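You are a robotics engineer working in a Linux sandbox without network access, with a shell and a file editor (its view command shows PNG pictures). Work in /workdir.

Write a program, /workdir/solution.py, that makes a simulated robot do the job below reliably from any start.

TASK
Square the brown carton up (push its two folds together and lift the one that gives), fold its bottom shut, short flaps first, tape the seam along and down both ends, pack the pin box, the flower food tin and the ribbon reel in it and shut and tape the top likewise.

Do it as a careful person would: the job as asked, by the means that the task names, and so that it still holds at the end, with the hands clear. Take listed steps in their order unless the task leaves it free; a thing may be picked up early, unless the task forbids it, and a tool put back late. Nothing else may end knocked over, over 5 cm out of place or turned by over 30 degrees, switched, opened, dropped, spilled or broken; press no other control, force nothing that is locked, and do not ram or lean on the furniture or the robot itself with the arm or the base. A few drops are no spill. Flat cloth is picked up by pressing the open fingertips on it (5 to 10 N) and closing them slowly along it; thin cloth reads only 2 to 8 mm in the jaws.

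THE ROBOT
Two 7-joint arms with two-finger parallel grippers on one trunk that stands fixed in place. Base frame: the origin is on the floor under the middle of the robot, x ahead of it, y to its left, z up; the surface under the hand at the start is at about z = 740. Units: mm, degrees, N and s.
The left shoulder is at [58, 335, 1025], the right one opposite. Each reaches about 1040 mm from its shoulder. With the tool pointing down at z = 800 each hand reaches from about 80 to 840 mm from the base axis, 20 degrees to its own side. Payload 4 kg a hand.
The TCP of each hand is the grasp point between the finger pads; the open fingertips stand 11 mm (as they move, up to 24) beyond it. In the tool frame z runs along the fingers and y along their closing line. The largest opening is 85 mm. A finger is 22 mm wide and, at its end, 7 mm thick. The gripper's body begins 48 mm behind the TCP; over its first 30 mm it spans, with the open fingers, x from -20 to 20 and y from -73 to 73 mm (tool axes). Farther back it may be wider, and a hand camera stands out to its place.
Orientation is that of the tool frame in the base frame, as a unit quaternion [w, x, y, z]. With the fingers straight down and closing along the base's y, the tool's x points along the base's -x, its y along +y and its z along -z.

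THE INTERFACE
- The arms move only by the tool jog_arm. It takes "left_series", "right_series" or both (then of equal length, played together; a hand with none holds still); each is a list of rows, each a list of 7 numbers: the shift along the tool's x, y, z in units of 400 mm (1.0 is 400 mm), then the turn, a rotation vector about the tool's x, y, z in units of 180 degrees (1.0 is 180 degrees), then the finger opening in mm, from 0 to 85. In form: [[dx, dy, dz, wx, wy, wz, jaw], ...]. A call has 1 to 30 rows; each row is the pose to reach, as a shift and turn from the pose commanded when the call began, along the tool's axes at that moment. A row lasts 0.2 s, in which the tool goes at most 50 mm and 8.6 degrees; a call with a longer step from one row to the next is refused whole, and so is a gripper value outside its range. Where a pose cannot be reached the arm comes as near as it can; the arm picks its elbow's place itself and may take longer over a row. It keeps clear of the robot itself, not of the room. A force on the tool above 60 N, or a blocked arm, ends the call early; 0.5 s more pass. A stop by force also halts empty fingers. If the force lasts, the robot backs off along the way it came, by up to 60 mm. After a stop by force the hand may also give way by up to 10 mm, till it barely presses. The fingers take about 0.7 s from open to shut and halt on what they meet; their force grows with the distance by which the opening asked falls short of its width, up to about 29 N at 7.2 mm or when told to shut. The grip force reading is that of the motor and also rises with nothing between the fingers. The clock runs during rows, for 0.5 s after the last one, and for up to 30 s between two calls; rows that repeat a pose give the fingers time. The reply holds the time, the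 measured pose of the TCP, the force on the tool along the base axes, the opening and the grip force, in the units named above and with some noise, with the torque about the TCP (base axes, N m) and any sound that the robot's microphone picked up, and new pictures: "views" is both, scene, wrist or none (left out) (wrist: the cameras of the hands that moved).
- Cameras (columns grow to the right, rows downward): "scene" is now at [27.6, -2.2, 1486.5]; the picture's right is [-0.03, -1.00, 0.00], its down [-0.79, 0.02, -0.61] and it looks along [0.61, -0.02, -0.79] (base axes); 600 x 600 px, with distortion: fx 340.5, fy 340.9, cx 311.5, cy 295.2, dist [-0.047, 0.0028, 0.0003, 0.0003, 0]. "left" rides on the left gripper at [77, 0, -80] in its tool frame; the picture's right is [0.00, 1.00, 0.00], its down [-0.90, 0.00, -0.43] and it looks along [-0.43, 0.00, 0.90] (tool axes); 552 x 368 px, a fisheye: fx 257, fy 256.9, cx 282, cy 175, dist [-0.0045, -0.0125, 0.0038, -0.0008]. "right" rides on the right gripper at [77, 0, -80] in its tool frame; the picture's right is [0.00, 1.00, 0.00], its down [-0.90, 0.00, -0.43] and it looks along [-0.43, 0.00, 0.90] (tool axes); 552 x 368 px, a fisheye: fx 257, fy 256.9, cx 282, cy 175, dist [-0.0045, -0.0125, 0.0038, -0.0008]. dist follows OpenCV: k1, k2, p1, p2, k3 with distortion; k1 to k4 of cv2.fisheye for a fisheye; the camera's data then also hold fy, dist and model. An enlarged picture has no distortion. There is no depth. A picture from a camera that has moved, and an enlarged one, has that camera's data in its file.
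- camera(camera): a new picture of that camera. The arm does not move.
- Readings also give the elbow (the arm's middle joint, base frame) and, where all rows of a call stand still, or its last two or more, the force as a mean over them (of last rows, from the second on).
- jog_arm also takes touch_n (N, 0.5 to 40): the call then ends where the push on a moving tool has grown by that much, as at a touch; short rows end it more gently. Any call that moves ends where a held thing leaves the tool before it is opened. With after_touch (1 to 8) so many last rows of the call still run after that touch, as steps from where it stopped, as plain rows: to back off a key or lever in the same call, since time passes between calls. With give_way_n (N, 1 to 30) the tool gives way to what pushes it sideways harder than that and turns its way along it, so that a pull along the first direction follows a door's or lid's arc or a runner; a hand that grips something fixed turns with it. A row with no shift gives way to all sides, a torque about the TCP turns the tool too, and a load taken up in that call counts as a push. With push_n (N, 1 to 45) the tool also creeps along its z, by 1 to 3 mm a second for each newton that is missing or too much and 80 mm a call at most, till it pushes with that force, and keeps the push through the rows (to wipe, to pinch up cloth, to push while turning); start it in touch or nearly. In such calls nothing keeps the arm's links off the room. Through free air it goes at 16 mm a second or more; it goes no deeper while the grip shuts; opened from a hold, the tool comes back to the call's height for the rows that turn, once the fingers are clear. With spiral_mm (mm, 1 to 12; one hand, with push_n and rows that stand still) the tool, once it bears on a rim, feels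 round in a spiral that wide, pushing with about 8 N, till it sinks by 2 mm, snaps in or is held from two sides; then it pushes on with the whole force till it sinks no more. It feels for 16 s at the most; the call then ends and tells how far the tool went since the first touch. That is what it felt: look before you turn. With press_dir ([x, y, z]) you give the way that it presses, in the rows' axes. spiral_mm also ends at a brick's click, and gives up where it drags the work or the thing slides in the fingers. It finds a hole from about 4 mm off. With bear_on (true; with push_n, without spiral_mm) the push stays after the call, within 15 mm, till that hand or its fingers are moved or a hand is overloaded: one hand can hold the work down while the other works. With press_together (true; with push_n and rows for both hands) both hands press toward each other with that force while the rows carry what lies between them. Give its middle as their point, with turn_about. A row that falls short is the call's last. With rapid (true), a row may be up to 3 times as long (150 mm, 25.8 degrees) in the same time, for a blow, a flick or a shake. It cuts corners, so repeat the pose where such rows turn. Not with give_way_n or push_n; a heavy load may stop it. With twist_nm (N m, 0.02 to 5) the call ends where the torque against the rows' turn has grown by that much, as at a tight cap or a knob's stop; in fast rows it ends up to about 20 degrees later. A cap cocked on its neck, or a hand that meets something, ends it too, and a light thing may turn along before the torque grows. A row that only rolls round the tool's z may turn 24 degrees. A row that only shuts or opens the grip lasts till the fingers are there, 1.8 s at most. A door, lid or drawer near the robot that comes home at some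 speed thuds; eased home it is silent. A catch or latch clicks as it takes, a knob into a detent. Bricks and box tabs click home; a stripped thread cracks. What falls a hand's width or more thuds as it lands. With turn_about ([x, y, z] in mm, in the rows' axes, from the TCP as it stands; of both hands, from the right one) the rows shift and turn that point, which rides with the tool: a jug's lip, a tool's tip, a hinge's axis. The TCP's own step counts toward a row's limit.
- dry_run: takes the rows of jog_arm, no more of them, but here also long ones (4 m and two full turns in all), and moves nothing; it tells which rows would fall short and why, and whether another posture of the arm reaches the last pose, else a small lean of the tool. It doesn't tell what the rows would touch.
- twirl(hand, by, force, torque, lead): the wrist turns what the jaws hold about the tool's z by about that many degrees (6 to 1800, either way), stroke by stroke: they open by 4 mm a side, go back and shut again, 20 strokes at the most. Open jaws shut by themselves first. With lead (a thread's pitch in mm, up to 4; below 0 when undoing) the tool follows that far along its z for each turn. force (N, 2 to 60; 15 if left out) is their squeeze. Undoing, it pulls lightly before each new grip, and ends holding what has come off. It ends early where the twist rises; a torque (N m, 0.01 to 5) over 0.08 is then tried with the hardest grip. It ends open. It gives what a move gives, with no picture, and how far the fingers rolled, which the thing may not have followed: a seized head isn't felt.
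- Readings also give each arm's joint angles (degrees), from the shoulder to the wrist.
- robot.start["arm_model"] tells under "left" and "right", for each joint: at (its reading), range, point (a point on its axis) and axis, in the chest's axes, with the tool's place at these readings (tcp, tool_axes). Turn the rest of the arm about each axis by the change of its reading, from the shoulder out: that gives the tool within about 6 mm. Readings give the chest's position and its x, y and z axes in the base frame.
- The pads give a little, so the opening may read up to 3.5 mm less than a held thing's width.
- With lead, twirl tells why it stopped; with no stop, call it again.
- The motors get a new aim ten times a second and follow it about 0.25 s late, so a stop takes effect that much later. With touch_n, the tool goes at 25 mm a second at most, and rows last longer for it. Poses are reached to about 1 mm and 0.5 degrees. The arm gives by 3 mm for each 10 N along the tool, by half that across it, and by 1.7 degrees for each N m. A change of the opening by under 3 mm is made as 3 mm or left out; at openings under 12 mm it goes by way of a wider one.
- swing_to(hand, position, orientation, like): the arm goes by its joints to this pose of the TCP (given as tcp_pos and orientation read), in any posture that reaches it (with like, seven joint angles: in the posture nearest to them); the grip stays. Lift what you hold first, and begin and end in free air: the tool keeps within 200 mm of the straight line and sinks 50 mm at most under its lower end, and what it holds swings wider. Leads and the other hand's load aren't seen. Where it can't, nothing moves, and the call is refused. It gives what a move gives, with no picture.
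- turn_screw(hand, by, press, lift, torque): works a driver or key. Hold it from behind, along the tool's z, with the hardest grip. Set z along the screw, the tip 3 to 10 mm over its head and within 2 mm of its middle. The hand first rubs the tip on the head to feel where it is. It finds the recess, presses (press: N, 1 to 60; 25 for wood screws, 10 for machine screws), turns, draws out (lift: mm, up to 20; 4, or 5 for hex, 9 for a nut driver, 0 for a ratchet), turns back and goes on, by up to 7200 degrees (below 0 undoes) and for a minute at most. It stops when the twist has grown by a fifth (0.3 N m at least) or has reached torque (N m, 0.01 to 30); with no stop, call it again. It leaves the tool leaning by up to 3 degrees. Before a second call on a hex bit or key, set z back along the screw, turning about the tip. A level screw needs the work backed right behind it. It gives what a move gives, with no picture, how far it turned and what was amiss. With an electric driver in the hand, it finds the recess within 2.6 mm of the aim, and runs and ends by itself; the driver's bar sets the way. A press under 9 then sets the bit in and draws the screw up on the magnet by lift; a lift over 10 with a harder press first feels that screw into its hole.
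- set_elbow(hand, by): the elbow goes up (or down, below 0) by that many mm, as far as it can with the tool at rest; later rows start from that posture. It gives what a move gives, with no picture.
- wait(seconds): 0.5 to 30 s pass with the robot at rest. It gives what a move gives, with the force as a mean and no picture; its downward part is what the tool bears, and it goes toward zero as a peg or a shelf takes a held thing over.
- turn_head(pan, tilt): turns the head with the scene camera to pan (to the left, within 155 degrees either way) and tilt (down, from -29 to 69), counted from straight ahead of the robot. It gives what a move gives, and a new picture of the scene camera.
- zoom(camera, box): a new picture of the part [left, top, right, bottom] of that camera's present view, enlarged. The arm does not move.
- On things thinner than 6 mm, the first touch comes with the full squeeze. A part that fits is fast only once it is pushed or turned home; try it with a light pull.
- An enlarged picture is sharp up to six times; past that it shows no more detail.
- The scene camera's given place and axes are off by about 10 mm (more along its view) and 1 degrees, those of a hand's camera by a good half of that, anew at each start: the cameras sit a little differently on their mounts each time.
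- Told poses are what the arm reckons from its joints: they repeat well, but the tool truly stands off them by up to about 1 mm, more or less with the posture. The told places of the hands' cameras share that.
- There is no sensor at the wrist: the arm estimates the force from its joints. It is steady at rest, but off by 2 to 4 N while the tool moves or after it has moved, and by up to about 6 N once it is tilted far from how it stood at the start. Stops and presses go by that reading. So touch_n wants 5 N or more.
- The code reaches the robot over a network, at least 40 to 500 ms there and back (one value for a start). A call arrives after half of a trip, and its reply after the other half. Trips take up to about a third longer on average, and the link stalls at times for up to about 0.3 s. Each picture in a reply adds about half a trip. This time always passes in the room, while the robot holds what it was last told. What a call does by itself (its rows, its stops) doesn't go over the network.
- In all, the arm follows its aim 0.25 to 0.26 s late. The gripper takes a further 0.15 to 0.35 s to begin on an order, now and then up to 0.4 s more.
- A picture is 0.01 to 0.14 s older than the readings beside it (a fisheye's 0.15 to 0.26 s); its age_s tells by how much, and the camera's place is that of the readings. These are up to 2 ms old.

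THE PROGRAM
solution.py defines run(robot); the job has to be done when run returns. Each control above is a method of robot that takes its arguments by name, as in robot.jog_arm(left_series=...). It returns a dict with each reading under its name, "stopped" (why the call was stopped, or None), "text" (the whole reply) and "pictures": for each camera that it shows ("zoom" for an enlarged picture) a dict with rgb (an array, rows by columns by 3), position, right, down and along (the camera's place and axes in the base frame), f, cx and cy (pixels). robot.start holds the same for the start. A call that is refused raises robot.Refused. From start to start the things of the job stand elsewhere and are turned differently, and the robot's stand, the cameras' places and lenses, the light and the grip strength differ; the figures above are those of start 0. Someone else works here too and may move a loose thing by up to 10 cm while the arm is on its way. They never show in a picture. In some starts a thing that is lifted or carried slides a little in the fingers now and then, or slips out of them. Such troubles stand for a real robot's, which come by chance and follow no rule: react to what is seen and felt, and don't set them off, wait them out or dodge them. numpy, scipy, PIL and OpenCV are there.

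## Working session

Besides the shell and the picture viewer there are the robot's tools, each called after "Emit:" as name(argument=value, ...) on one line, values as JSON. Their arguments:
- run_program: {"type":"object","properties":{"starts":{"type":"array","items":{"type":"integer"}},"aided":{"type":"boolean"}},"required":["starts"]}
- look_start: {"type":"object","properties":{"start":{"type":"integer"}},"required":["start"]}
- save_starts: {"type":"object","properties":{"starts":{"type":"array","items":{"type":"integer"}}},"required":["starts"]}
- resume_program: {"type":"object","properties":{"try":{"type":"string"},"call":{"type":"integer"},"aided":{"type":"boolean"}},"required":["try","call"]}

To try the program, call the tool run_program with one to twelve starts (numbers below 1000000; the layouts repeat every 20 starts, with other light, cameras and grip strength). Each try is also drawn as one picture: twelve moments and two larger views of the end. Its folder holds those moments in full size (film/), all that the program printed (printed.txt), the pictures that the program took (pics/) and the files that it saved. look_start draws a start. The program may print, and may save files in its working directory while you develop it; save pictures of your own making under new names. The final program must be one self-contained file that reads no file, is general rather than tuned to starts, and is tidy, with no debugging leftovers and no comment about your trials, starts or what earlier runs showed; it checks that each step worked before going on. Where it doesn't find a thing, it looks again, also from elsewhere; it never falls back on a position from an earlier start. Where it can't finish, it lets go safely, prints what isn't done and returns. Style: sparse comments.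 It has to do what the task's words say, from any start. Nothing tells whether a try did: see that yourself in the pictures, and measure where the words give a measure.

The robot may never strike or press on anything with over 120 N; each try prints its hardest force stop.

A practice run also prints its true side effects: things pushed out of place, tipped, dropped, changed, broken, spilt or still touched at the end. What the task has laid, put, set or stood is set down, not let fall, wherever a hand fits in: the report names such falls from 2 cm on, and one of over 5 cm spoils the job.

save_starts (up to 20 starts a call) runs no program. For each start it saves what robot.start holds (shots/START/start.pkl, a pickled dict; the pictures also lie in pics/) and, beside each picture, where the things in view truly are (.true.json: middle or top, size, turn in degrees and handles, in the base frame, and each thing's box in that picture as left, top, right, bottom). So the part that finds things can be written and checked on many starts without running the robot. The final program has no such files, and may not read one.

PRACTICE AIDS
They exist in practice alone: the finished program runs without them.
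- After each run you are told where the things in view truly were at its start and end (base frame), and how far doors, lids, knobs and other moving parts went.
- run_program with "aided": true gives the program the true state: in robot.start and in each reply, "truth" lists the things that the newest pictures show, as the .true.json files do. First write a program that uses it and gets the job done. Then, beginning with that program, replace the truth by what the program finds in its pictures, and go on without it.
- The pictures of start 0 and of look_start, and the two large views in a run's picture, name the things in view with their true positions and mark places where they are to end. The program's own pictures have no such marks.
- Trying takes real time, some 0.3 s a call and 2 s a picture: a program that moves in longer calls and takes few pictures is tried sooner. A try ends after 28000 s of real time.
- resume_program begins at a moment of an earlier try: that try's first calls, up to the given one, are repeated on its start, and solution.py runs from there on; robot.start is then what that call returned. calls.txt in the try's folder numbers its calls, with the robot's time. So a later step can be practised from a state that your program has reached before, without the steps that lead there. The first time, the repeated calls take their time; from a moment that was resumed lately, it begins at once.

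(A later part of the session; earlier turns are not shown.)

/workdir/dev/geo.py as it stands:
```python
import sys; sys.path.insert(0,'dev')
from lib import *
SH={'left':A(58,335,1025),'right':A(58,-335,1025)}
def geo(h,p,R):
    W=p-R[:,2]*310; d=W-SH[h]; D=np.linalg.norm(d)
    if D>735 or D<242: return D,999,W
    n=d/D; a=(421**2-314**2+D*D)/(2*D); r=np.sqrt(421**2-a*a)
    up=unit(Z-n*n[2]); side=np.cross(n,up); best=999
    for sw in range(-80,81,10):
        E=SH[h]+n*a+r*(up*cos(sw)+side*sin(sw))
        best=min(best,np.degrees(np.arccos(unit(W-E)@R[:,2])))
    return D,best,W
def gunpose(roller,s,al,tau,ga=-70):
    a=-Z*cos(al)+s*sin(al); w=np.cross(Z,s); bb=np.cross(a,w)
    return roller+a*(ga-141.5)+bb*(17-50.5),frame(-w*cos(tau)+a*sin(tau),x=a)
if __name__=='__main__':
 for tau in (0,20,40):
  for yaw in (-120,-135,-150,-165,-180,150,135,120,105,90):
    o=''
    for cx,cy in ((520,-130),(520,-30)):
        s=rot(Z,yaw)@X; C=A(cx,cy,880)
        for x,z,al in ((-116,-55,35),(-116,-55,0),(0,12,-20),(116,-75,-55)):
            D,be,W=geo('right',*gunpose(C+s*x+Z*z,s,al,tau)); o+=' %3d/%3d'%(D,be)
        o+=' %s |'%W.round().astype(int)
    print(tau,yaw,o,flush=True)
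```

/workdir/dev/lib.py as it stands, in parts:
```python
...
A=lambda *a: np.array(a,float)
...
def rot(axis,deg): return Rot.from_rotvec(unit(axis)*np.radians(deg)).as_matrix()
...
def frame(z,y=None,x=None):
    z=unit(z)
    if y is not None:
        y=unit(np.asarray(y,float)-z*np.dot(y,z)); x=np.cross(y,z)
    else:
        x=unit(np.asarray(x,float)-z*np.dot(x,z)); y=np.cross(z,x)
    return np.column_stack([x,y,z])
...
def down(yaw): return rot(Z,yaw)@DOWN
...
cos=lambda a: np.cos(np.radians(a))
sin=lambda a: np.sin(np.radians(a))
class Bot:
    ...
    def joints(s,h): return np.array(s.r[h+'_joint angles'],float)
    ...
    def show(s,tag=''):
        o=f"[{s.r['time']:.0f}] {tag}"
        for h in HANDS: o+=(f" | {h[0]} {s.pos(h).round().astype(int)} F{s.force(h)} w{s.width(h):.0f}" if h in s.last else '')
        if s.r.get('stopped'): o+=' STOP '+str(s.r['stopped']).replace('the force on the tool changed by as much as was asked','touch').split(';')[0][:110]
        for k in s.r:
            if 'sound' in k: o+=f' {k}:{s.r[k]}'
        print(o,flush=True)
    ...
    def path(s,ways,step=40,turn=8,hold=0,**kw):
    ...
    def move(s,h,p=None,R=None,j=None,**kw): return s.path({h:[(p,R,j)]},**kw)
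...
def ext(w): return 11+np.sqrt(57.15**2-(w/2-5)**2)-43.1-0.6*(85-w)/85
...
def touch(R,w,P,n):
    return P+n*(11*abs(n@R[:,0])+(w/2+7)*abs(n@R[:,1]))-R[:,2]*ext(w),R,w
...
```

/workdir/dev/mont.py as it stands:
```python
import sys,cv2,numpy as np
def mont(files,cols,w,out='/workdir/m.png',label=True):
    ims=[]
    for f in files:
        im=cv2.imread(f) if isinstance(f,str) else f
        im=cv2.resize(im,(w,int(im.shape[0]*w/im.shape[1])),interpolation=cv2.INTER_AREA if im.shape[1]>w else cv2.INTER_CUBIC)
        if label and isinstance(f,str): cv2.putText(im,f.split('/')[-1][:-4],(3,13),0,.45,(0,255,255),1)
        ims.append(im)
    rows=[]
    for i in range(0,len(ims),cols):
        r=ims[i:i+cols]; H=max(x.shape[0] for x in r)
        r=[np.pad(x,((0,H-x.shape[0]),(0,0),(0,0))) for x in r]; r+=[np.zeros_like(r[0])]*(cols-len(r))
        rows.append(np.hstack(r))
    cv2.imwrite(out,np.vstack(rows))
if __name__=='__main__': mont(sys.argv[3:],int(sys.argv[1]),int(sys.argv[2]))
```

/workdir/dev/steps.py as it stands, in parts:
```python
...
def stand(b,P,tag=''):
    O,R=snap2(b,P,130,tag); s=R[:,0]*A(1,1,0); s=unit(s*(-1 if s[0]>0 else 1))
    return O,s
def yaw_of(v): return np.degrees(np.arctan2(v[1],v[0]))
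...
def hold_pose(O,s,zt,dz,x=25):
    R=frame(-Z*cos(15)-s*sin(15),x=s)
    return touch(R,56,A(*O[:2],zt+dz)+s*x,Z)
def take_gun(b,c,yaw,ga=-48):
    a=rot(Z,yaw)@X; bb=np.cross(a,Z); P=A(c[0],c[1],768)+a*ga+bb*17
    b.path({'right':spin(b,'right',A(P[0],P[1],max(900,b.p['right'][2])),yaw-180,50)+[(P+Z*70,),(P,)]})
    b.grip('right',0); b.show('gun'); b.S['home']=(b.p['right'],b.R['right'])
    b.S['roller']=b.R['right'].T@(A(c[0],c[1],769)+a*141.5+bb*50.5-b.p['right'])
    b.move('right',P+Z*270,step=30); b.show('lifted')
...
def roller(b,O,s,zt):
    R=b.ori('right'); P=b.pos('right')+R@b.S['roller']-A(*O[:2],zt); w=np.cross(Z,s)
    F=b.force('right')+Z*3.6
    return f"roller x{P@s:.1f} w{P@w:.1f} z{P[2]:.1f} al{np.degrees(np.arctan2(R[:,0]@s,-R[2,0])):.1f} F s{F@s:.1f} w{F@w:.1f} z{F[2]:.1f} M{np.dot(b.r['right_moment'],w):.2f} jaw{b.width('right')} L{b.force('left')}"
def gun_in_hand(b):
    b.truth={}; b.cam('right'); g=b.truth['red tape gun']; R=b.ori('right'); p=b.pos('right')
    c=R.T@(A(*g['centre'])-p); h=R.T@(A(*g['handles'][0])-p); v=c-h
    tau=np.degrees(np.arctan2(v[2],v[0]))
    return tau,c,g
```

```bash
cd /workdir; cat > dev/scan.py <<'E'
import sys; sys.path.insert(0,'dev')
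from geo import *
for cx in (420,470,520,560):
  print('cx',cx)
  for cy in (-180,-100,-20):
    o=f'{cy:5d}'
    for yaw in (-105,-120,-135,-150,-165):
        o+=' |'
        for tau in (25,40,55):
            Ds=[];Bs=[]
            for top in (917,850):
                s=rot(Z,yaw)@X; C=A(cx,cy,top)
                for x,z,al in ((-130,20,-5),(-116,-55,-5),(-110,12,-5),(0,12,-30),(110,12,-58),(116,-65,-58)):
                    D,be,W=geo('right',*gunpose(C+s*x+Z*z,s,al,tau,-50)); Ds.append(D); Bs.append(be)
            ok=max(Bs)<114 and max(Ds)<725 and min(Ds)>255
            o+=(' %3d-%3d/%3d'%(min(Ds),max(Ds),max(Bs))) if ok else '     .      '
    print(o)
E
python dev/scan.py
```

```text
cx 420
 -180 |     .           .           .       |     .           .           .       | 428-699/111 389-696/109 343-688/106 | 329-663/ 94 286-666/ 95     .       |     .           .           .      
 -100 |     .           .           .       |     .           .           .       | 375-709/108 327-709/108 274-706/106 | 266-665/ 88     .           .       |     .           .           .      
  -20 |     .           .           .       |     .           .           .       |     .           .           .       |     .           .           .       |     .           .           .      
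cx 470
 -180 |     .           .           .       |     .           .           .       |     .           .           .       | 359-710/106 309-711/107     .       |     .           .           .      
 -100 |     .           .           .       |     .           .           .       |     .           .           .       | 302-712/101     .           .       |     .           .           .      
  -20 |     .           .           .       |     .           .           .       |     .           .           .       | 258-723/100     .           .       |     .           .           .      
cx 520
 -180 |     .           .           .       |     .           .           .       |     .           .           .       |     .           .           .       | 277-710/ 98     .           .      
 -100 |     .           .           .       |     .           .           .       |     .           .           .       |     .           .           .       |     .           .           .      
  -20 |     .           .           .       |     .           .           .       |     .           .           .       |     .           .           .       |     .           .           .      
cx 560
 -180 |     .           .           .       |     .           .           .       |     .           .           .       |     .           .           .       |     .           .           .      
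 -100 |     .           .           .       |     .           .           .       |     .           .           .       |     .           .           .       |     .           .           .      
  -20 |     .           .           .       |     .           .           .       |     .           .           .       |     .           .           .       |     .           .           .      
```

```bash
cd /workdir; cat > dev/scan.py <<'E'
import sys; sys.path.insert(0,'dev')
from geo import *
for cx in (420,470,520,560):
  print('cx',cx)
  for cy in (-180,-100,-20):
    o=f'{cy:5d}'
    for yaw in (-165,-180,165,150):
        o+=' |'
        for tau in (-20,-5,10):
            Ds=[];Bs=[]
            for top in (917,850):
                s=rot(Z,yaw)@X; C=A(cx,cy,top)
                for x,z,al in ((-130,20,10),(-116,-55,10),(-110,12,5),(0,12,-30),(110,12,-58),(116,-65,-58)):
                    D,be,W=geo('right',*gunpose(C+s*x+Z*z,s,al,tau,-50)); Ds.append(D); Bs.append(be)
            ok=max(Bs)<114 and max(Ds)<725 and min(Ds)>255
            o+=(' %3d-%3d/%3d'%(min(Ds),max(Ds),max(Bs))) if ok else '     .      '
    print(o)
E
python dev/scan.py
```

```text
cx 420
 -180 | 326-620/ 77 298-637/ 78 263-662/ 85 |     .           .           .       |     .           .           .       |     .           .           .      
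 -100 | 293-614/ 70     .           .       |     .           .           .       |     .           .           .       |     .           .           .      
  -20 | 279-619/ 64     .           .       |     .           .           .       |     .           .           .       |     .           .           .      
cx 470
 -180 | 369-668/ 85 337-686/ 87 293-710/ 98 | 283-610/ 68     .           .       |     .           .           .       |     .           .           .      
 -100 | 340-663/ 78 295-680/ 79     .       |     .           .           .       |     .           .           .       |     .           .           .      
  -20 | 329-668/ 73 272-683/ 73     .       |     .           .           .       |     .           .           .       |     .           .           .      
cx 520
 -180 | 414-717/ 97     .           .       | 327-658/ 74 277-674/ 75     .       |     .           .           .       |     .           .           .      
 -100 | 389-713/ 90     .           .       | 303-646/ 66     .           .       |     .           .           .       |     .           .           .      
  -20 | 379-717/ 85     .           .       | 299-644/ 60     .           .       |     .           .           .       |     .           .           .      
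cx 560
 -180 |     .           .           .       | 364-697/ 82 311-713/ 85     .       | 281-627/ 60     .           .       |     .           .           .      
 -100 |     .           .           .       | 342-686/ 73 280-700/ 75     .       | 268-610/ 52     .           .       |     .           .           .      
  -20 |     .           .           .       | 338-684/ 67 270-696/ 67     .       | 279-604/ 47     .           .       | 259-521/ 56     .           .      
```

```bash
cd /workdir; cat >> dev/steps.py <<'E'
def hang(s,al,tau):
    a=-Z*cos(al)+s*sin(al); w=np.cross(Z,s)
    return frame(-w*cos(tau)+a*sin(tau),x=a)
def gun_pose(b,O,s,zt,x,z,al):
    R=hang(s,al,b.S['tau'])
    return A(*O[:2],zt+z)+s*x-R@b.S['roller'],R,0
def true_grip(b):
    tau,c,g=gun_in_hand(b); a=A(cos(tau),0,sin(tau))
    b.S['tau']=tau; b.S['roller']=c+a*141.5+Y*50.5; print('tau',tau,c)
def set_gun(b,s,tau=-18):
    w=np.cross(Z,s); P=A(430,-150,1200)
    stop=P-Z*95-s*12-w*29; RL=frame(w*cos(10)-Z*sin(10),x=Z); pl=stop-RL[:,2]*ext(0)-w*2
    b.path({'right':[(A(450,-350,1100),down(yaw_of(w)-180)),(P,hang(s,0,45))],'left':[(pl-w*150,RL,0),(pl-w*60,)]}); b.show()
    b.path({'left':[(pl,)]})
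    b.path({'right':[(P,hang(s,0,tau))]},turn=4,hold=2); b.show('set')
    b.path({'left':[(pl-w*100,)]}); true_grip(b)
E
cat > solution.py <<'E'
import sys,time; sys.path.insert(0,'/workdir/dev')
from steps import *
def run(robot):
    b=Bot(robot); P=A(500,-130,880); zt=915.5
    O,s=stand(b,P); b.S['O'],b.S['s']=O,s
    take_gun(b,(536,-480),8)
    set_gun(b,s)
    def go(l,tag='',**kw):
        b.path({'right':[gun_pose(b,O,s,zt,*w) for w in l]},**{'hold':2,**kw}); print(tag,l[-1],roller(b,O,s,zt),flush=True)
    go([(-145,80,5),(-135,-55,5)]); print(b.joints('right'))
    b.path({'left':[hold_pose(O,s,zt,85),hold_pose(O,s,zt,55)]})
    b.path({'left':[hold_pose(O,s,zt,-10)]},step=6,hold=3); b.show('hold'); stand(b,P)
    for x in (-118,-114,-111,-108):
        go([(x,-55,5)],step=3)
    for z in (-45,-30,-15):
        go([(-108,z,5)],step=3)
    true_grip(b); stand(b,P)
E
```

```text
(no output)
```

Emit:
resume_program(try="022_start2", call=83, aided=true)

```text
start 2: the program ran to its end; ended at 218 s after 23 calls; force stops 0; side effects: sundries back bottom is still touched; sundries front bottom is still touched; tape gun is still touched; picture: runs/028_start2/film.png
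truly, at the start (base frame, mm): brown carton middle [565.0, -100.0, 742.0], turned -99.0 degrees; pin box middle [639.0, 122.0, 754.0], turned 135.0 degrees; brown carton inside top [521.0, -94.0, 813.0], turned -99.0 degrees; flower food tin middle [490.0, 107.0, 760.0], turned -126.0 degrees; ribbon reel middle [401.0, 127.0, 755.0], turned 130.0 degrees; brown carton left bottom flap middle [488.0, -58.0, 748.0], turned to 0.0 degrees (shut 90.0, open 0.0); brown carton back bottom flap middle [459.0, -226.0, 751.0], turned to 0.0 degrees (shut 90.0, open 0.0); brown carton back wall middle [544.0, -239.0, 751.0], turned to 178.0 degrees (shut 90.0, open 0.0); brown carton left wall middle [570.0, -70.0, 748.0], turned to 2.0 degrees (shut 90.0, open 0.0); brown carton front bottom flap middle [480.0, -87.0, 742.0], turned to 0.0 degrees (shut 90.0, open 0.0); brown carton back top flap middle [630.0, -251.0, 751.0], turned to 0.0 degrees (shut 90.0, open 0.0); brown carton left top flap middle [651.0, -83.0, 748.0], turned to 0.0 degrees (shut 90.0, open 0.0); red tape gun middle [536.0, -480.0, 769.0], turned 8.0 degrees; brown carton front top flap middle [650.0, -113.0, 742.0], turned to 0.0 degrees (shut 90.0, open 0.0); carton leaflet middle [836.0, -218.0, 873.0], turned -86.0 degrees
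truly, at the end (base frame, mm): brown carton middle [497.0, -185.0, 861.0], turned 9.0 degrees; pin box middle [639.0, 122.0, 754.0], turned 135.0 degrees; flower food tin middle [490.0, 107.0, 760.0], turned -126.0 degrees; ribbon reel middle [401.0, 127.0, 755.0], turned 130.0 degrees; brown carton left bottom flap middle [421.0, -126.0, 908.0], turned to 90.0 degrees (shut 90.0, open 0.0); brown carton front bottom flap middle [491.0, -150.0, 912.0], turned to 89.9 degrees (shut 90.0, open 0.0); brown carton back bottom flap middle [481.0, -79.0, 912.0], turned to 90.3 degrees (shut 90.0, open 0.0); red tape gun middle [657.0, -86.0, 1037.0], turned -166.0 degrees; brown carton right bottom flap middle [551.0, -103.0, 908.0], turned to 90.0 degrees (shut 90.0, open 0.0); brown carton left wall middle [385.0, -131.0, 861.0], turned to 89.1 degrees (shut 90.0, open 0.0); brown carton back wall middle [475.0, -43.0, 861.0], turned to 90.9 degrees (shut 90.0, open 0.0); brown carton left top flap middle [385.0, -131.0, 779.0], turned to 0.0 degrees (shut 90.0, open 0.0); brown carton back top flap middle [475.0, -43.0, 775.0], turned to -0.7 degrees (shut 90.0, open 0.0); carton leaflet middle [836.0, -218.0, 873.0], turned -86.0 degrees
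truly, parts that move: brown carton left bottom flap turns from 90 (shut) to 0 (open) degrees: 0 at the start, 0 to 90 on the way, 90 at the end; brown carton back bottom flap turns from 90 (shut) to 0 (open) degrees: 0 at the start, 0 to 90.3 on the way, 90.3 at the end; brown carton back wall turns from 90 (shut) to 0 (open) degrees: 178 at the start, 90.9 to 178 on the way, 90.9 at the end; brown carton left wall turns from 90 (shut) to 0 (open) degrees: 2 at the start, 2 to 89.1 on the way, 89.1 at the end; brown carton front bottom flap turns from 90 (shut) to 0 (open) degrees: 0 at the start, 0 to 89.9 on the way, 89.9 at the end; brown carton back top flap turns from 90 (shut) to 0 (open) degrees: 0 at the start, -0.7 to 0 on the way, -0.7 at the end; brown carton left top flap turns from 90 (shut) to 0 (open) degrees: 0 at the start, 0 to 0 on the way, 0 at the end; brown carton front top flap turns from 90 (shut) to 0 (open) degrees: 0 at the start, 0 to 2 on the way, 1.9 at the end
state /workdir/runs/022_start2/state_169.2.pkl
      lw=89 lbf=87 rbf=88 fbf=47 bbf=46 ltf=0 rtf=0 ftf=1 btf=0 O[ 486 -113  861] u[99 16  0] h[   0    0 -100]
[177] gun | r [ 491 -504  769] F[-0.3 -0.8  1.3] w22
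[180] lifted | r [ 492 -504 1038] F[ 0.  -0.9 -2.8] w22
[184]  | l [ 424  -36 1110] F[ 2.  -4.  -5.1] w0 | r [ 431 -150 1201] F[ 1.1 -1.1 -2.8] w22
[190] set | r [ 432 -152 1200] F[-1.3 -3.  -4.2] w22
tau -17.27961061896323 [ 40.1 -16.7 -10.2]
 (-135, -55, 5) roller x-134.7 w1.1 z-55.5 al5.3 F s1.5 w-0.7 z0.9 M-0.15 jaw22.1 L[ 3.  -5.1 -4.4]
[-16.   77.5 -30.9  54.3 -70.7  94.1 -61.5]
[203] hold | l [ 457 -120  934] F[ 1.2 -0.4 11.5] w58
      lw=89 lbf=90 rbf=90 fbf=89 bbf=90 ltf=0 ftf=2 btf=0 O[ 486 -114  861] u[99 16  0] h[   0    0 -100]
 (-118, -55, 5) roller x-117.6 w1.5 z-55.1 al5.2 F s1.7 w-1.0 z1.8 M-0.15 jaw22.1 L[ 1.2 -0.3 11.3]
 (-114, -55, 5) roller x-115.5 w0.5 z-55.2 al4.6 F s-0.3 w-0.5 z1.0 M0.27 jaw22.1 L[ 1.1 -0.2 11.4]
 (-111, -55, 5) roller x-114.6 w0.2 z-55.2 al4.2 F s-2.0 w-0.8 z1.4 M0.53 jaw22.1 L[ 1.  -0.2 11.4]
 (-108, -55, 5) roller x-113.4 w0.4 z-55.5 al3.8 F s-2.7 w-0.5 z1.8 M0.71 jaw22.1 L[ 0.9 -0.2 11.4]
  ! heard: rip
 (-108, -45, 5) roller x-112.3 w0.8 z-45.4 al3.9 F s-1.9 w-0.1 z0.2 M0.66 jaw22.4 L[ 0.9 -0.2 11.3]
 (-108, -30, 5) roller x-112.3 w1.7 z-30.2 al3.9 F s-1.9 w-0.2 z-0.1 M0.61 jaw22.4 L[ 0.8 -0.1 11.4]
 (-108, -15, 5) roller x-112.2 w1.6 z-15.6 al3.9 F s-1.1 w-0.1 z0.1 M0.59 jaw22.4 L[ 0.8 -0.2 11.4]
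tau -16.99595444429213 [ 40.8 -17.9  -9.5]
      lw=89 lbf=90 rbf=90 fbf=89 bbf=90 ltf=0 ftf=1 btf=0 O[ 486 -114  861] u[99 16  0] h[   0    0 -100]
```

```bash
cd /workdir; tail -1 runs/028_start2/calls.txt; cat >> dev/steps.py <<'E'
def side_pose(O,s,zt,dz,x=0,lam=30):
    w=np.cross(Z,s); R=frame(-Z*cos(lam)+w*sin(lam),x=Z)
    R=frame(-Z*cos(lam)+w*sin(lam),x=-w)
    return touch(R,56,A(*O[:2],zt+dz)+s*x-w*52,Z)
E
cat > solution.py <<'E'
import sys,time; sys.path.insert(0,'/workdir/dev')
from steps import *
def run(robot):
    b=Bot(robot); P=A(500,-130,880); zt=915.5
    O,s=b.S['O'],b.S['s']; w=np.cross(Z,s)
    def go(l,tag='',**kw):
        b.path({'right':[gun_pose(b,O,s,zt,*w) for w in l]},**{'hold':2,'step':4,'turn':3,**kw}); print(tag,l[-1],roller(b,O,s,zt),flush=True)
    go([(-109,-4,5),(-106,3,5),(-100,8,5),(-92,8,5)],step=3)
    go([(-60,7,3)])
    RL=frame(-Z*cos(42)+w*sin(42),x=Z)
    def side(dz): return touch(RL,56,A(*O[:2],zt+dz)+s*10-w*58,Z)
    b.path({'left':[(b.p['left']+Z*40,),(b.p['left']+Z*50-w*100+s*10,)]}); stand(b,P); 
    b.path({'left':[(side(40)[0]-w*50,RL),side(15)]}); b.move('left',side(-9)[0],step=6,hold=2); b.show('side')
    go([(0,7,-20)],step=8); go([(90,6,-58)],step=8); stand(b,P)
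    go([(100,6,-58),(106,2,-58),(110,-6,-58),(111,-15,-58)],step=3)
    go([(111,-35,-58)]); go([(111,-55,-58)]); stand(b,P)
    for al in (-50,-43,-36,-28,-20):
        go([(111,-55,al)])
    stand(b,P)
    go([(140,-55,-20)]); stand(b,P); true_grip(b)
E
```

```text
106 217.4 s zoom
```

Emit:
resume_program(try="028_start2", call=106, aided=true)

```text
start 2: the program ran to its end; ended at 271 s after 24 calls; force stops 0; side effects: sundries left is still touched; tape gun is still touched; picture: runs/029_start2/film.png
truly, at the start (base frame, mm): brown carton middle [565.0, -100.0, 742.0], turned -99.0 degrees; pin box middle [639.0, 122.0, 754.0], turned 135.0 degrees; brown carton inside top [521.0, -94.0, 813.0], turned -99.0 degrees; flower food tin middle [490.0, 107.0, 760.0], turned -126.0 degrees; ribbon reel middle [401.0, 127.0, 755.0], turned 130.0 degrees; brown carton left bottom flap middle [488.0, -58.0, 748.0], turned to 0.0 degrees (shut 90.0, open 0.0); brown carton back bottom flap middle [459.0, -226.0, 751.0], turned to 0.0 degrees (shut 90.0, open 0.0); brown carton back wall middle [544.0, -239.0, 751.0], turned to 178.0 degrees (shut 90.0, open 0.0); brown carton left wall middle [570.0, -70.0, 748.0], turned to 2.0 degrees (shut 90.0, open 0.0); brown carton front bottom flap middle [480.0, -87.0, 742.0], turned to 0.0 degrees (shut 90.0, open 0.0); brown carton back top flap middle [630.0, -251.0, 751.0], turned to 0.0 degrees (shut 90.0, open 0.0); brown carton left top flap middle [651.0, -83.0, 748.0], turned to 0.0 degrees (shut 90.0, open 0.0); red tape gun middle [536.0, -480.0, 769.0], turned 8.0 degrees; brown carton front top flap middle [650.0, -113.0, 742.0], turned to 0.0 degrees (shut 90.0, open 0.0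); carton leaflet middle [836.0, -218.0, 873.0], turned -86.0 degrees
truly, at the end (base frame, mm): brown carton middle [223.0, -228.0, 823.0], turned 3.0 degrees; pin box middle [639.0, 122.0, 754.0], turned 135.0 degrees; brown carton inside top [190.0, -157.0, 853.0], turned 3.0 degrees; flower food tin middle [490.0, 107.0, 760.0], turned -126.0 degrees; ribbon reel middle [401.0, 127.0, 755.0], turned 130.0 degrees; red tape gun middle [351.0, -138.0, 1006.0], turned 17.0 degrees; brown carton right wall middle [295.0, -153.0, 895.0], turned to 88.4 degrees (shut 90.0, open 0.0); brown carton right bottom flap middle [236.0, -154.0, 903.0], turned to 89.7 degrees (shut 90.0, open 0.0); brown carton right top flap middle [352.0, -154.0, 835.0], turned to 3.3 degrees (shut 90.0, open 0.0); brown carton back bottom flap middle [188.0, -120.0, 859.0], turned to 89.7 degrees (shut 90.0, open 0.0); brown carton front bottom flap middle [186.0, -193.0, 858.0], turned to 89.7 degrees (shut 90.0, open 0.0); brown carton back top flap middle [284.0, -85.0, 762.0], turned to 0.2 degrees (shut 90.0, open 0.0); brown carton back wall middle [223.0, -85.0, 823.0], turned to 91.6 degrees (shut 90.0, open 0.0); brown carton left bottom flap middle [143.0, -160.0, 809.0], turned to 89.7 degrees (shut 90.0, open 0.0); brown carton front top flap middle [285.0, -228.0, 762.0], turned to 0.3 degrees (shut 90.0, open 0.0); brown carton left top flap middle [210.0, -160.0, 692.0], turned to -0.0 degrees (shut 90.0, open 0.0)
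truly, parts that move: brown carton left bottom flap turns from 90 (shut) to 0 (open) degrees: 0 at the start, 0 to 90 on the way, 89.7 at the end; brown carton back bottom flap turns from 90 (shut) to 0 (open) degrees: 0 at the start, 0 to 90.3 on the way, 89.7 at the end; brown carton back wall turns from 90 (shut) to 0 (open) degrees: 178 at the start, 90.9 to 178 on the way, 91.6 at the end; brown carton left wall turns from 90 (shut) to 0 (open) degrees: 2 at the start, 2 to 89.1 on the way, 88.4 at the end; brown carton front bottom flap turns from 90 (shut) to 0 (open) degrees: 0 at the start, 0 to 90.3 on the way, 89.7 at the end; brown carton back top flap turns from 90 (shut) to 0 (open) degrees: 0 at the start, -0.3 to 0.3 on the way, 0.2 at the end; brown carton left top flap turns from 90 (shut) to 0 (open) degrees: 0 at the start, 0 to 0 on the way, -0 at the end; brown carton front top flap turns from 90 (shut) to 0 (open) degrees: 0 at the start, 0 to 1.6 on the way, 0.3 at the end
state /workdir/runs/028_start2/state_216.7.pkl
  ! heard: rip
 (-92, 8, 5) roller x-99.8 w0.8 z12.5 al3.2 F s-5.3 w-1.3 z8.9 M0.95 jaw22.7 L[ 1.3  0.  11.4]
 (-60, 7, 3) roller x-70.3 w-0.3 z15.2 al0.3 F s-6.6 w1.1 z15.2 M1.20 jaw26.9 L[ 1.3  0.  11.2]
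  ! heard: snap // stopped in row 3 (left hand): the held thing left the tool; the commanded pose is now the measured one
      lw=89 lbf=89 rbf=89 fbf=90 bbf=90 rtf=0 ftf=0 btf=0 O[ 340 -139  861] u[100   6   0] h[   0    0 -100]
[234] side | l [464 -44 930] F[ 0.8 -2.   2.4] w55
 (0, 7, -20) roller x0.2 w0.7 z7.7 al-19.6 F s-0.3 w0.0 z-0.1 M-0.29 jaw22.1 L[ 1.1 -1.8  2. ]
  ! heard: rip, snap
 (90, 6, -58) roller x91.4 w0.8 z6.5 al-57.2 F s0.8 w0.8 z0.8 M-0.25 jaw22.1 L[ 1.1 -2.6 -0.5]
      lw=88 lbf=89 rbf=89 fbf=89 bbf=89 rtf=0 ftf=1 btf=0 O[ 222 -158  821] u[65  3 76] h[ 76   0 -65]
 (111, -15, -58) roller x110.9 w0.6 z-13.0 al-57.7 F s0.7 w0.5 z2.4 M-0.25 jaw22.1 L[ 1.1 -2.5 -0.5]
 (111, -35, -58) roller x111.6 w0.9 z-33.1 al-57.7 F s0.6 w0.4 z2.5 M-0.32 jaw22.1 L[ 1.1 -2.5 -0.5]
 (111, -55, -58) roller x116.3 w1.9 z-50.9 al-56.7 F s5.3 w-1.0 z15.6 M-0.54 jaw22.1 L[ 1.2 -2.2 -0.6]
      lw=88 lbf=89 rbf=89 fbf=89 bbf=89 rtf=0 ftf=0 btf=0 O[ 222 -158  820] u[66  3 75] h[ 75   0 -66]
 (111, -55, -50) roller x111.7 w1.0 z-53.3 al-49.8 F s0.8 w-1.5 z1.0 M-0.36 jaw22.1 L[ 1.4 -2.3 -0.6]
 (111, -55, -43) roller x111.1 w0.4 z-52.7 al-42.9 F s2.3 w-0.9 z1.2 M-0.19 jaw22.1 L[ 1.4 -2.3 -0.7]
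 (111, -55, -36) roller x111.2 w0.7 z-53.1 al-35.8 F s3.2 w-1.3 z-0.2 M-0.41 jaw22.1 L[ 1.4 -2.3 -0.7]
 (111, -55, -28) roller x111.0 w0.1 z-53.2 al-27.9 F s2.2 w-0.1 z-0.6 M-0.37 jaw22.1 L[ 1.5 -2.3 -0.6]
 (111, -55, -20) roller x111.4 w0.1 z-53.4 al-19.9 F s2.2 w-1.0 z1.1 M-0.37 jaw22.1 L[ 1.5 -2.3 -0.6]
      lw=88 lbf=89 rbf=89 fbf=89 bbf=89 rtf=0 ftf=0 btf=0 O[ 221 -158  821] u[70  3 71] h[ 71   0 -70]
 (140, -55, -20) roller x136.1 w0.5 z-52.3 al-21.0 F s-1.7 w0.1 z2.4 M0.50 jaw22.1 L[ 1.5 -2.3 -0.6]
      lw=88 lbf=89 rbf=89 fbf=89 bbf=89 rtf=3 ftf=0 btf=0 O[ 221 -157  821] u[70  3 71] h[ 71   0 -70]
tau -13.84980235076187 [ 47.7 -17.9 -14. ]
```

```bash
cd /workdir; ls runs/029_start2/pics | grep png; cat runs/029_start2/calls.txt | tail -25 | tr '\n' ';'; python dev/mont.py 3 480 $(ls runs/028_start2/pics/*right.png | tail -1) $(ls runs/028_start2/pics/*zoom.png | tail -1) $(ls runs/029_start2/pics/*zoom.png | head -2) $(ls runs/029_start2/pics/*scene.png | tail -1) $(ls runs/029_start2/pics/*right.png | tail -1)
```

```text
146_zoom.png
152_scene.png
153_zoom.png
159_zoom.png
163_zoom.png
170_zoom.png
172_zoom.png
173_right.png
106 217.4 s zoom;107 221.4 s jog_arm;108 224.6 s jog_arm;109 225.9 s jog_arm;110 227.2 s jog_arm;111 227.5 s camera;112 227.9 s zoom;113 231.9 s jog_arm;114 233.8 s jog_arm;115 238.4 s jog_arm;116 244.8 s jog_arm;117 245.1 s zoom;118 249.2 s jog_arm;119 251.4 s jog_arm;120 253.5 s jog_arm;121 253.8 s zoom;122 256.5 s jog_arm;123 258.9 s jog_arm;124 261.3 s jog_arm;125 263.9 s jog_arm;126 266.4 s jog_arm;127 266.7 s zoom;128 269.6 s jog_arm;129 269.9 s zoom;130 270.3 s camera;
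```

View /workdir/m.png

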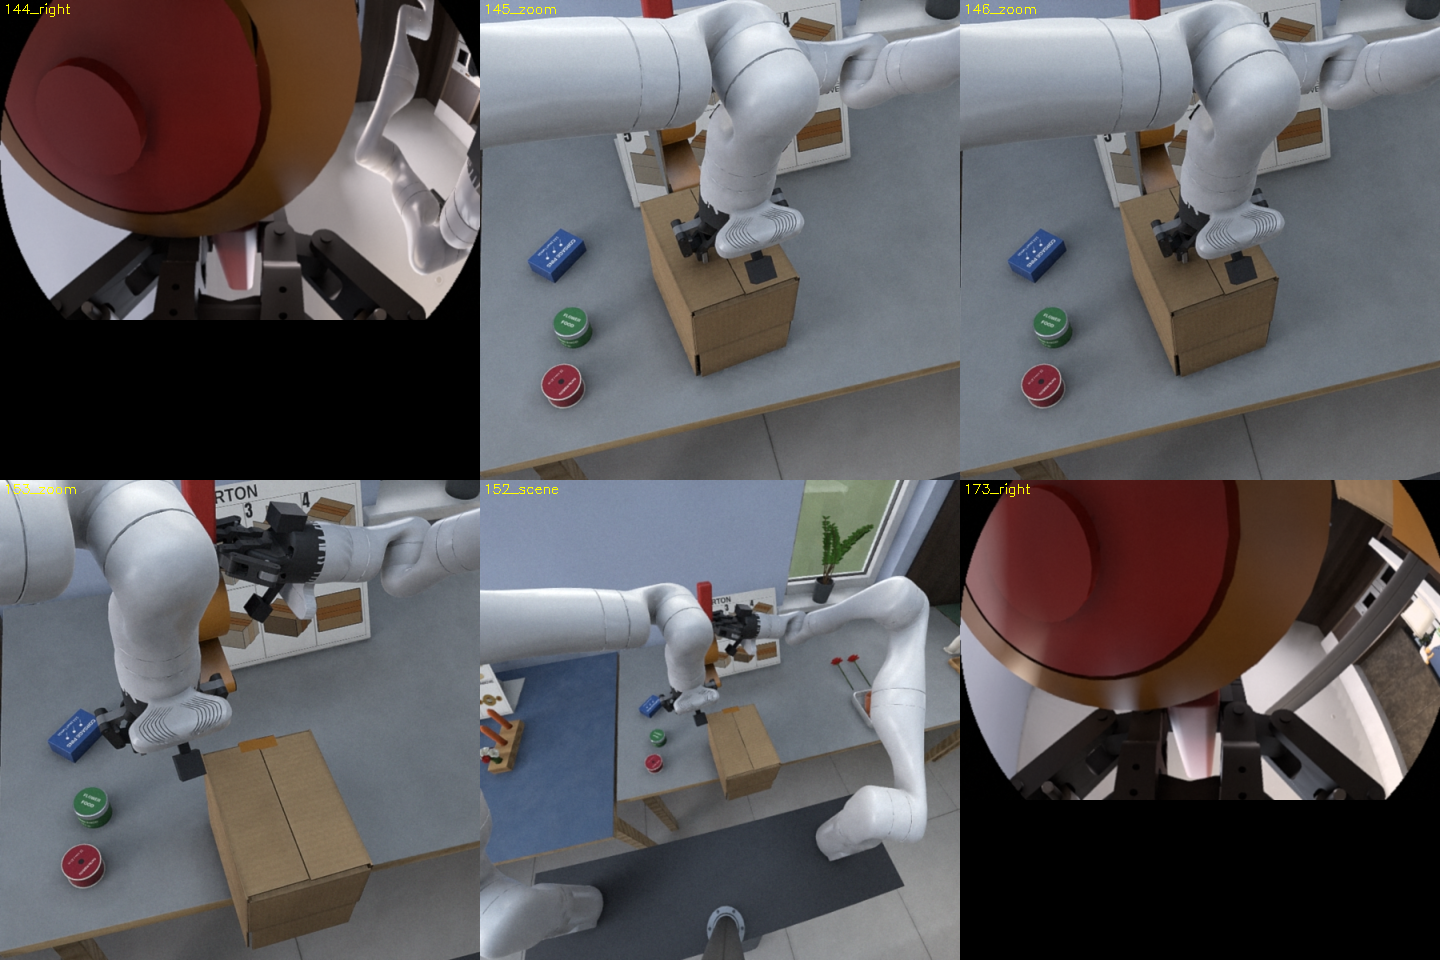

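```bash
cd /workdir; cat > solution.py <<'E'
import sys,time; sys.path.insert(0,'/workdir/dev')
from steps import *
def run(robot):
    b=Bot(robot); P=A(500,-130,880); zt=915.5
    O,s=b.S['O'],b.S['s']; w=np.cross(Z,s)
    def go(l,tag='',**kw):
        b.path({'right':[gun_pose(b,O,s,zt,*w) for w in l]},**{'hold':2,'step':4,'turn':3,**kw}); print(tag,l[-1],roller(b,O,s,zt).split(' L')[0],flush=True)
    for p in ((-110,-5,-8),(-107,4,-12),(-101,10,-15),(-92,10.5,-18),(-82,10.5,-20),(-70,10.5,-20),(-55,10.5,-20)):
        go([p],step=3)
    true_grip(b); stand(b,P)
E
```

```text
(no output)
```

Emit:
resume_program(try="028_start2", call=106, aided=true)

```text
start 2: the program ran to its end; ended at 237 s after 10 calls; force stops 0; side effects: sundries back bottom is still touched; sundries front bottom is still touched; tape gun is still touched; picture: runs/030_start2/film.png
truly, at the start (base frame, mm): brown carton middle [565.0, -100.0, 742.0], turned -99.0 degrees; pin box middle [639.0, 122.0, 754.0], turned 135.0 degrees; brown carton inside top [521.0, -94.0, 813.0], turned -99.0 degrees; flower food tin middle [490.0, 107.0, 760.0], turned -126.0 degrees; ribbon reel middle [401.0, 127.0, 755.0], turned 130.0 degrees; brown carton left bottom flap middle [488.0, -58.0, 748.0], turned to 0.0 degrees (shut 90.0, open 0.0); brown carton back bottom flap middle [459.0, -226.0, 751.0], turned to 0.0 degrees (shut 90.0, open 0.0); brown carton back wall middle [544.0, -239.0, 751.0], turned to 178.0 degrees (shut 90.0, open 0.0); brown carton left wall middle [570.0, -70.0, 748.0], turned to 2.0 degrees (shut 90.0, open 0.0); brown carton front bottom flap middle [480.0, -87.0, 742.0], turned to 0.0 degrees (shut 90.0, open 0.0); brown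 carton back top flap middle [630.0, -251.0, 751.0], turned to 0.0 degrees (shut 90.0, open 0.0); brown carton left top flap middle [651.0, -83.0, 748.0], turned to 0.0 degrees (shut 90.0, open 0.0); red tape gun middle [536.0, -480.0, 769.0], turned 8.0 degrees; brown carton front top flap middle [650.0, -113.0, 742.0], turned to 0.0 degrees (shut 90.0, open 0.0); carton leaflet middle [836.0, -218.0, 873.0], turned -86.0 degrees
truly, at the end (base frame, mm): brown carton middle [496.0, -184.0, 861.0], turned 9.0 degrees; pin box middle [639.0, 122.0, 754.0], turned 135.0 degrees; brown carton inside top [485.0, -114.0, 906.0], turned 9.0 degrees; flower food tin middle [490.0, 107.0, 760.0], turned -126.0 degrees; ribbon reel middle [401.0, 127.0, 755.0], turned 130.0 degrees; brown carton left bottom flap middle [420.0, -125.0, 908.0], turned to 90.0 degrees (shut 90.0, open 0.0); brown carton front bottom flap middle [491.0, -149.0, 912.0], turned to 90.3 degrees (shut 90.0, open 0.0); brown carton back bottom flap middle [481.0, -78.0, 912.0], turned to 90.3 degrees (shut 90.0, open 0.0); red tape gun middle [541.0, -106.0, 1076.0], turned 19.0 degrees; brown carton right bottom flap middle [551.0, -102.0, 908.0], turned to 90.0 degrees (shut 90.0, open 0.0); brown carton left wall middle [385.0, -130.0, 861.0], turned to 89.1 degrees (shut 90.0, open 0.0); brown carton back wall middle [475.0, -42.0, 861.0], turned to 90.9 degrees (shut 90.0, open 0.0); brown carton right wall middle [586.0, -97.0, 861.0], turned to 89.1 degrees (shut 90.0, open 0.0); brown carton left top flap middle [385.0, -130.0, 779.0], turned to 0.0 degrees (shut 90.0, open 0.0); brown carton front top flap middle [496.0, -184.0, 775.0], turned to 1.1 degrees (shut 90.0, open 0.0); brown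 carton back top flap middle [475.0, -42.0, 775.0], turned to 0.1 degrees (shut 90.0, open 0.0)
truly, parts that move: brown carton left bottom flap turns from 90 (shut) to 0 (open) degrees: 0 at the start, 0 to 90 on the way, 90 at the end; brown carton back bottom flap turns from 90 (shut) to 0 (open) degrees: 0 at the start, 0 to 90.3 on the way, 90.3 at the end; brown carton back wall turns from 90 (shut) to 0 (open) degrees: 178 at the start, 90.9 to 178 on the way, 90.9 at the end; brown carton left wall turns from 90 (shut) to 0 (open) degrees: 2 at the start, 2 to 89.1 on the way, 89.1 at the end; brown carton front bottom flap turns from 90 (shut) to 0 (open) degrees: 0 at the start, 0 to 90.3 on the way, 90.3 at the end; brown carton back top flap turns from 90 (shut) to 0 (open) degrees: 0 at the start, 0 to 0.1 on the way, 0.1 at the end; brown carton left top flap turns from 90 (shut) to 0 (open) degrees: 0 at the start, 0 to 0 on the way, 0 at the end; brown carton front top flap turns from 90 (shut) to 0 (open) degrees: 0 at the start, 0 to 1.1 on the way, 1.1 at the end
state /workdir/runs/028_start2/state_216.7.pkl
  ! heard: rip
 (-110, -5, -8) roller x-112.5 w0.7 z-4.4 al-8.5 F s-1.3 w0.3 z0.2 M0.49 jaw22.1
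 (-107, 4, -12) roller x-109.4 w-0.1 z5.2 al-12.6 F s-3.0 w0.5 z2.3 M0.54 jaw22.1
  ! heard: rip
 (-101, 10, -15) roller x-102.9 w-0.1 z11.1 al-15.3 F s-2.6 w1.5 z3.0 M0.35 jaw22.1
 (-92, 10.5, -18) roller x-96.6 w0.4 z14.5 al-19.2 F s-2.9 w0.4 z9.2 M0.71 jaw22.1
 (-82, 10.5, -20) roller x-83.3 w-0.8 z15.3 al-20.5 F s0.1 w-1.7 z10.0 M0.25 jaw22.1
  ! heard: rip
 (-70, 10.5, -20) roller x-71.3 w-0.9 z15.5 al-20.5 F s-0.1 w-1.4 z10.8 M0.43 jaw22.1
  ! heard: rip
 (-55, 10.5, -20) roller x-56.1 w-0.6 z15.5 al-20.5 F s-0.0 w-0.7 z9.1 M0.34 jaw22.1
tau -13.48219506330911 [ 45.6 -18.3 -13.2]
      lw=89 lbf=90 rbf=90 fbf=90 bbf=90 ltf=0 ftf=1 btf=0 O[ 485 -113  861] u[99 16  0] h[   0    0 -100]
```

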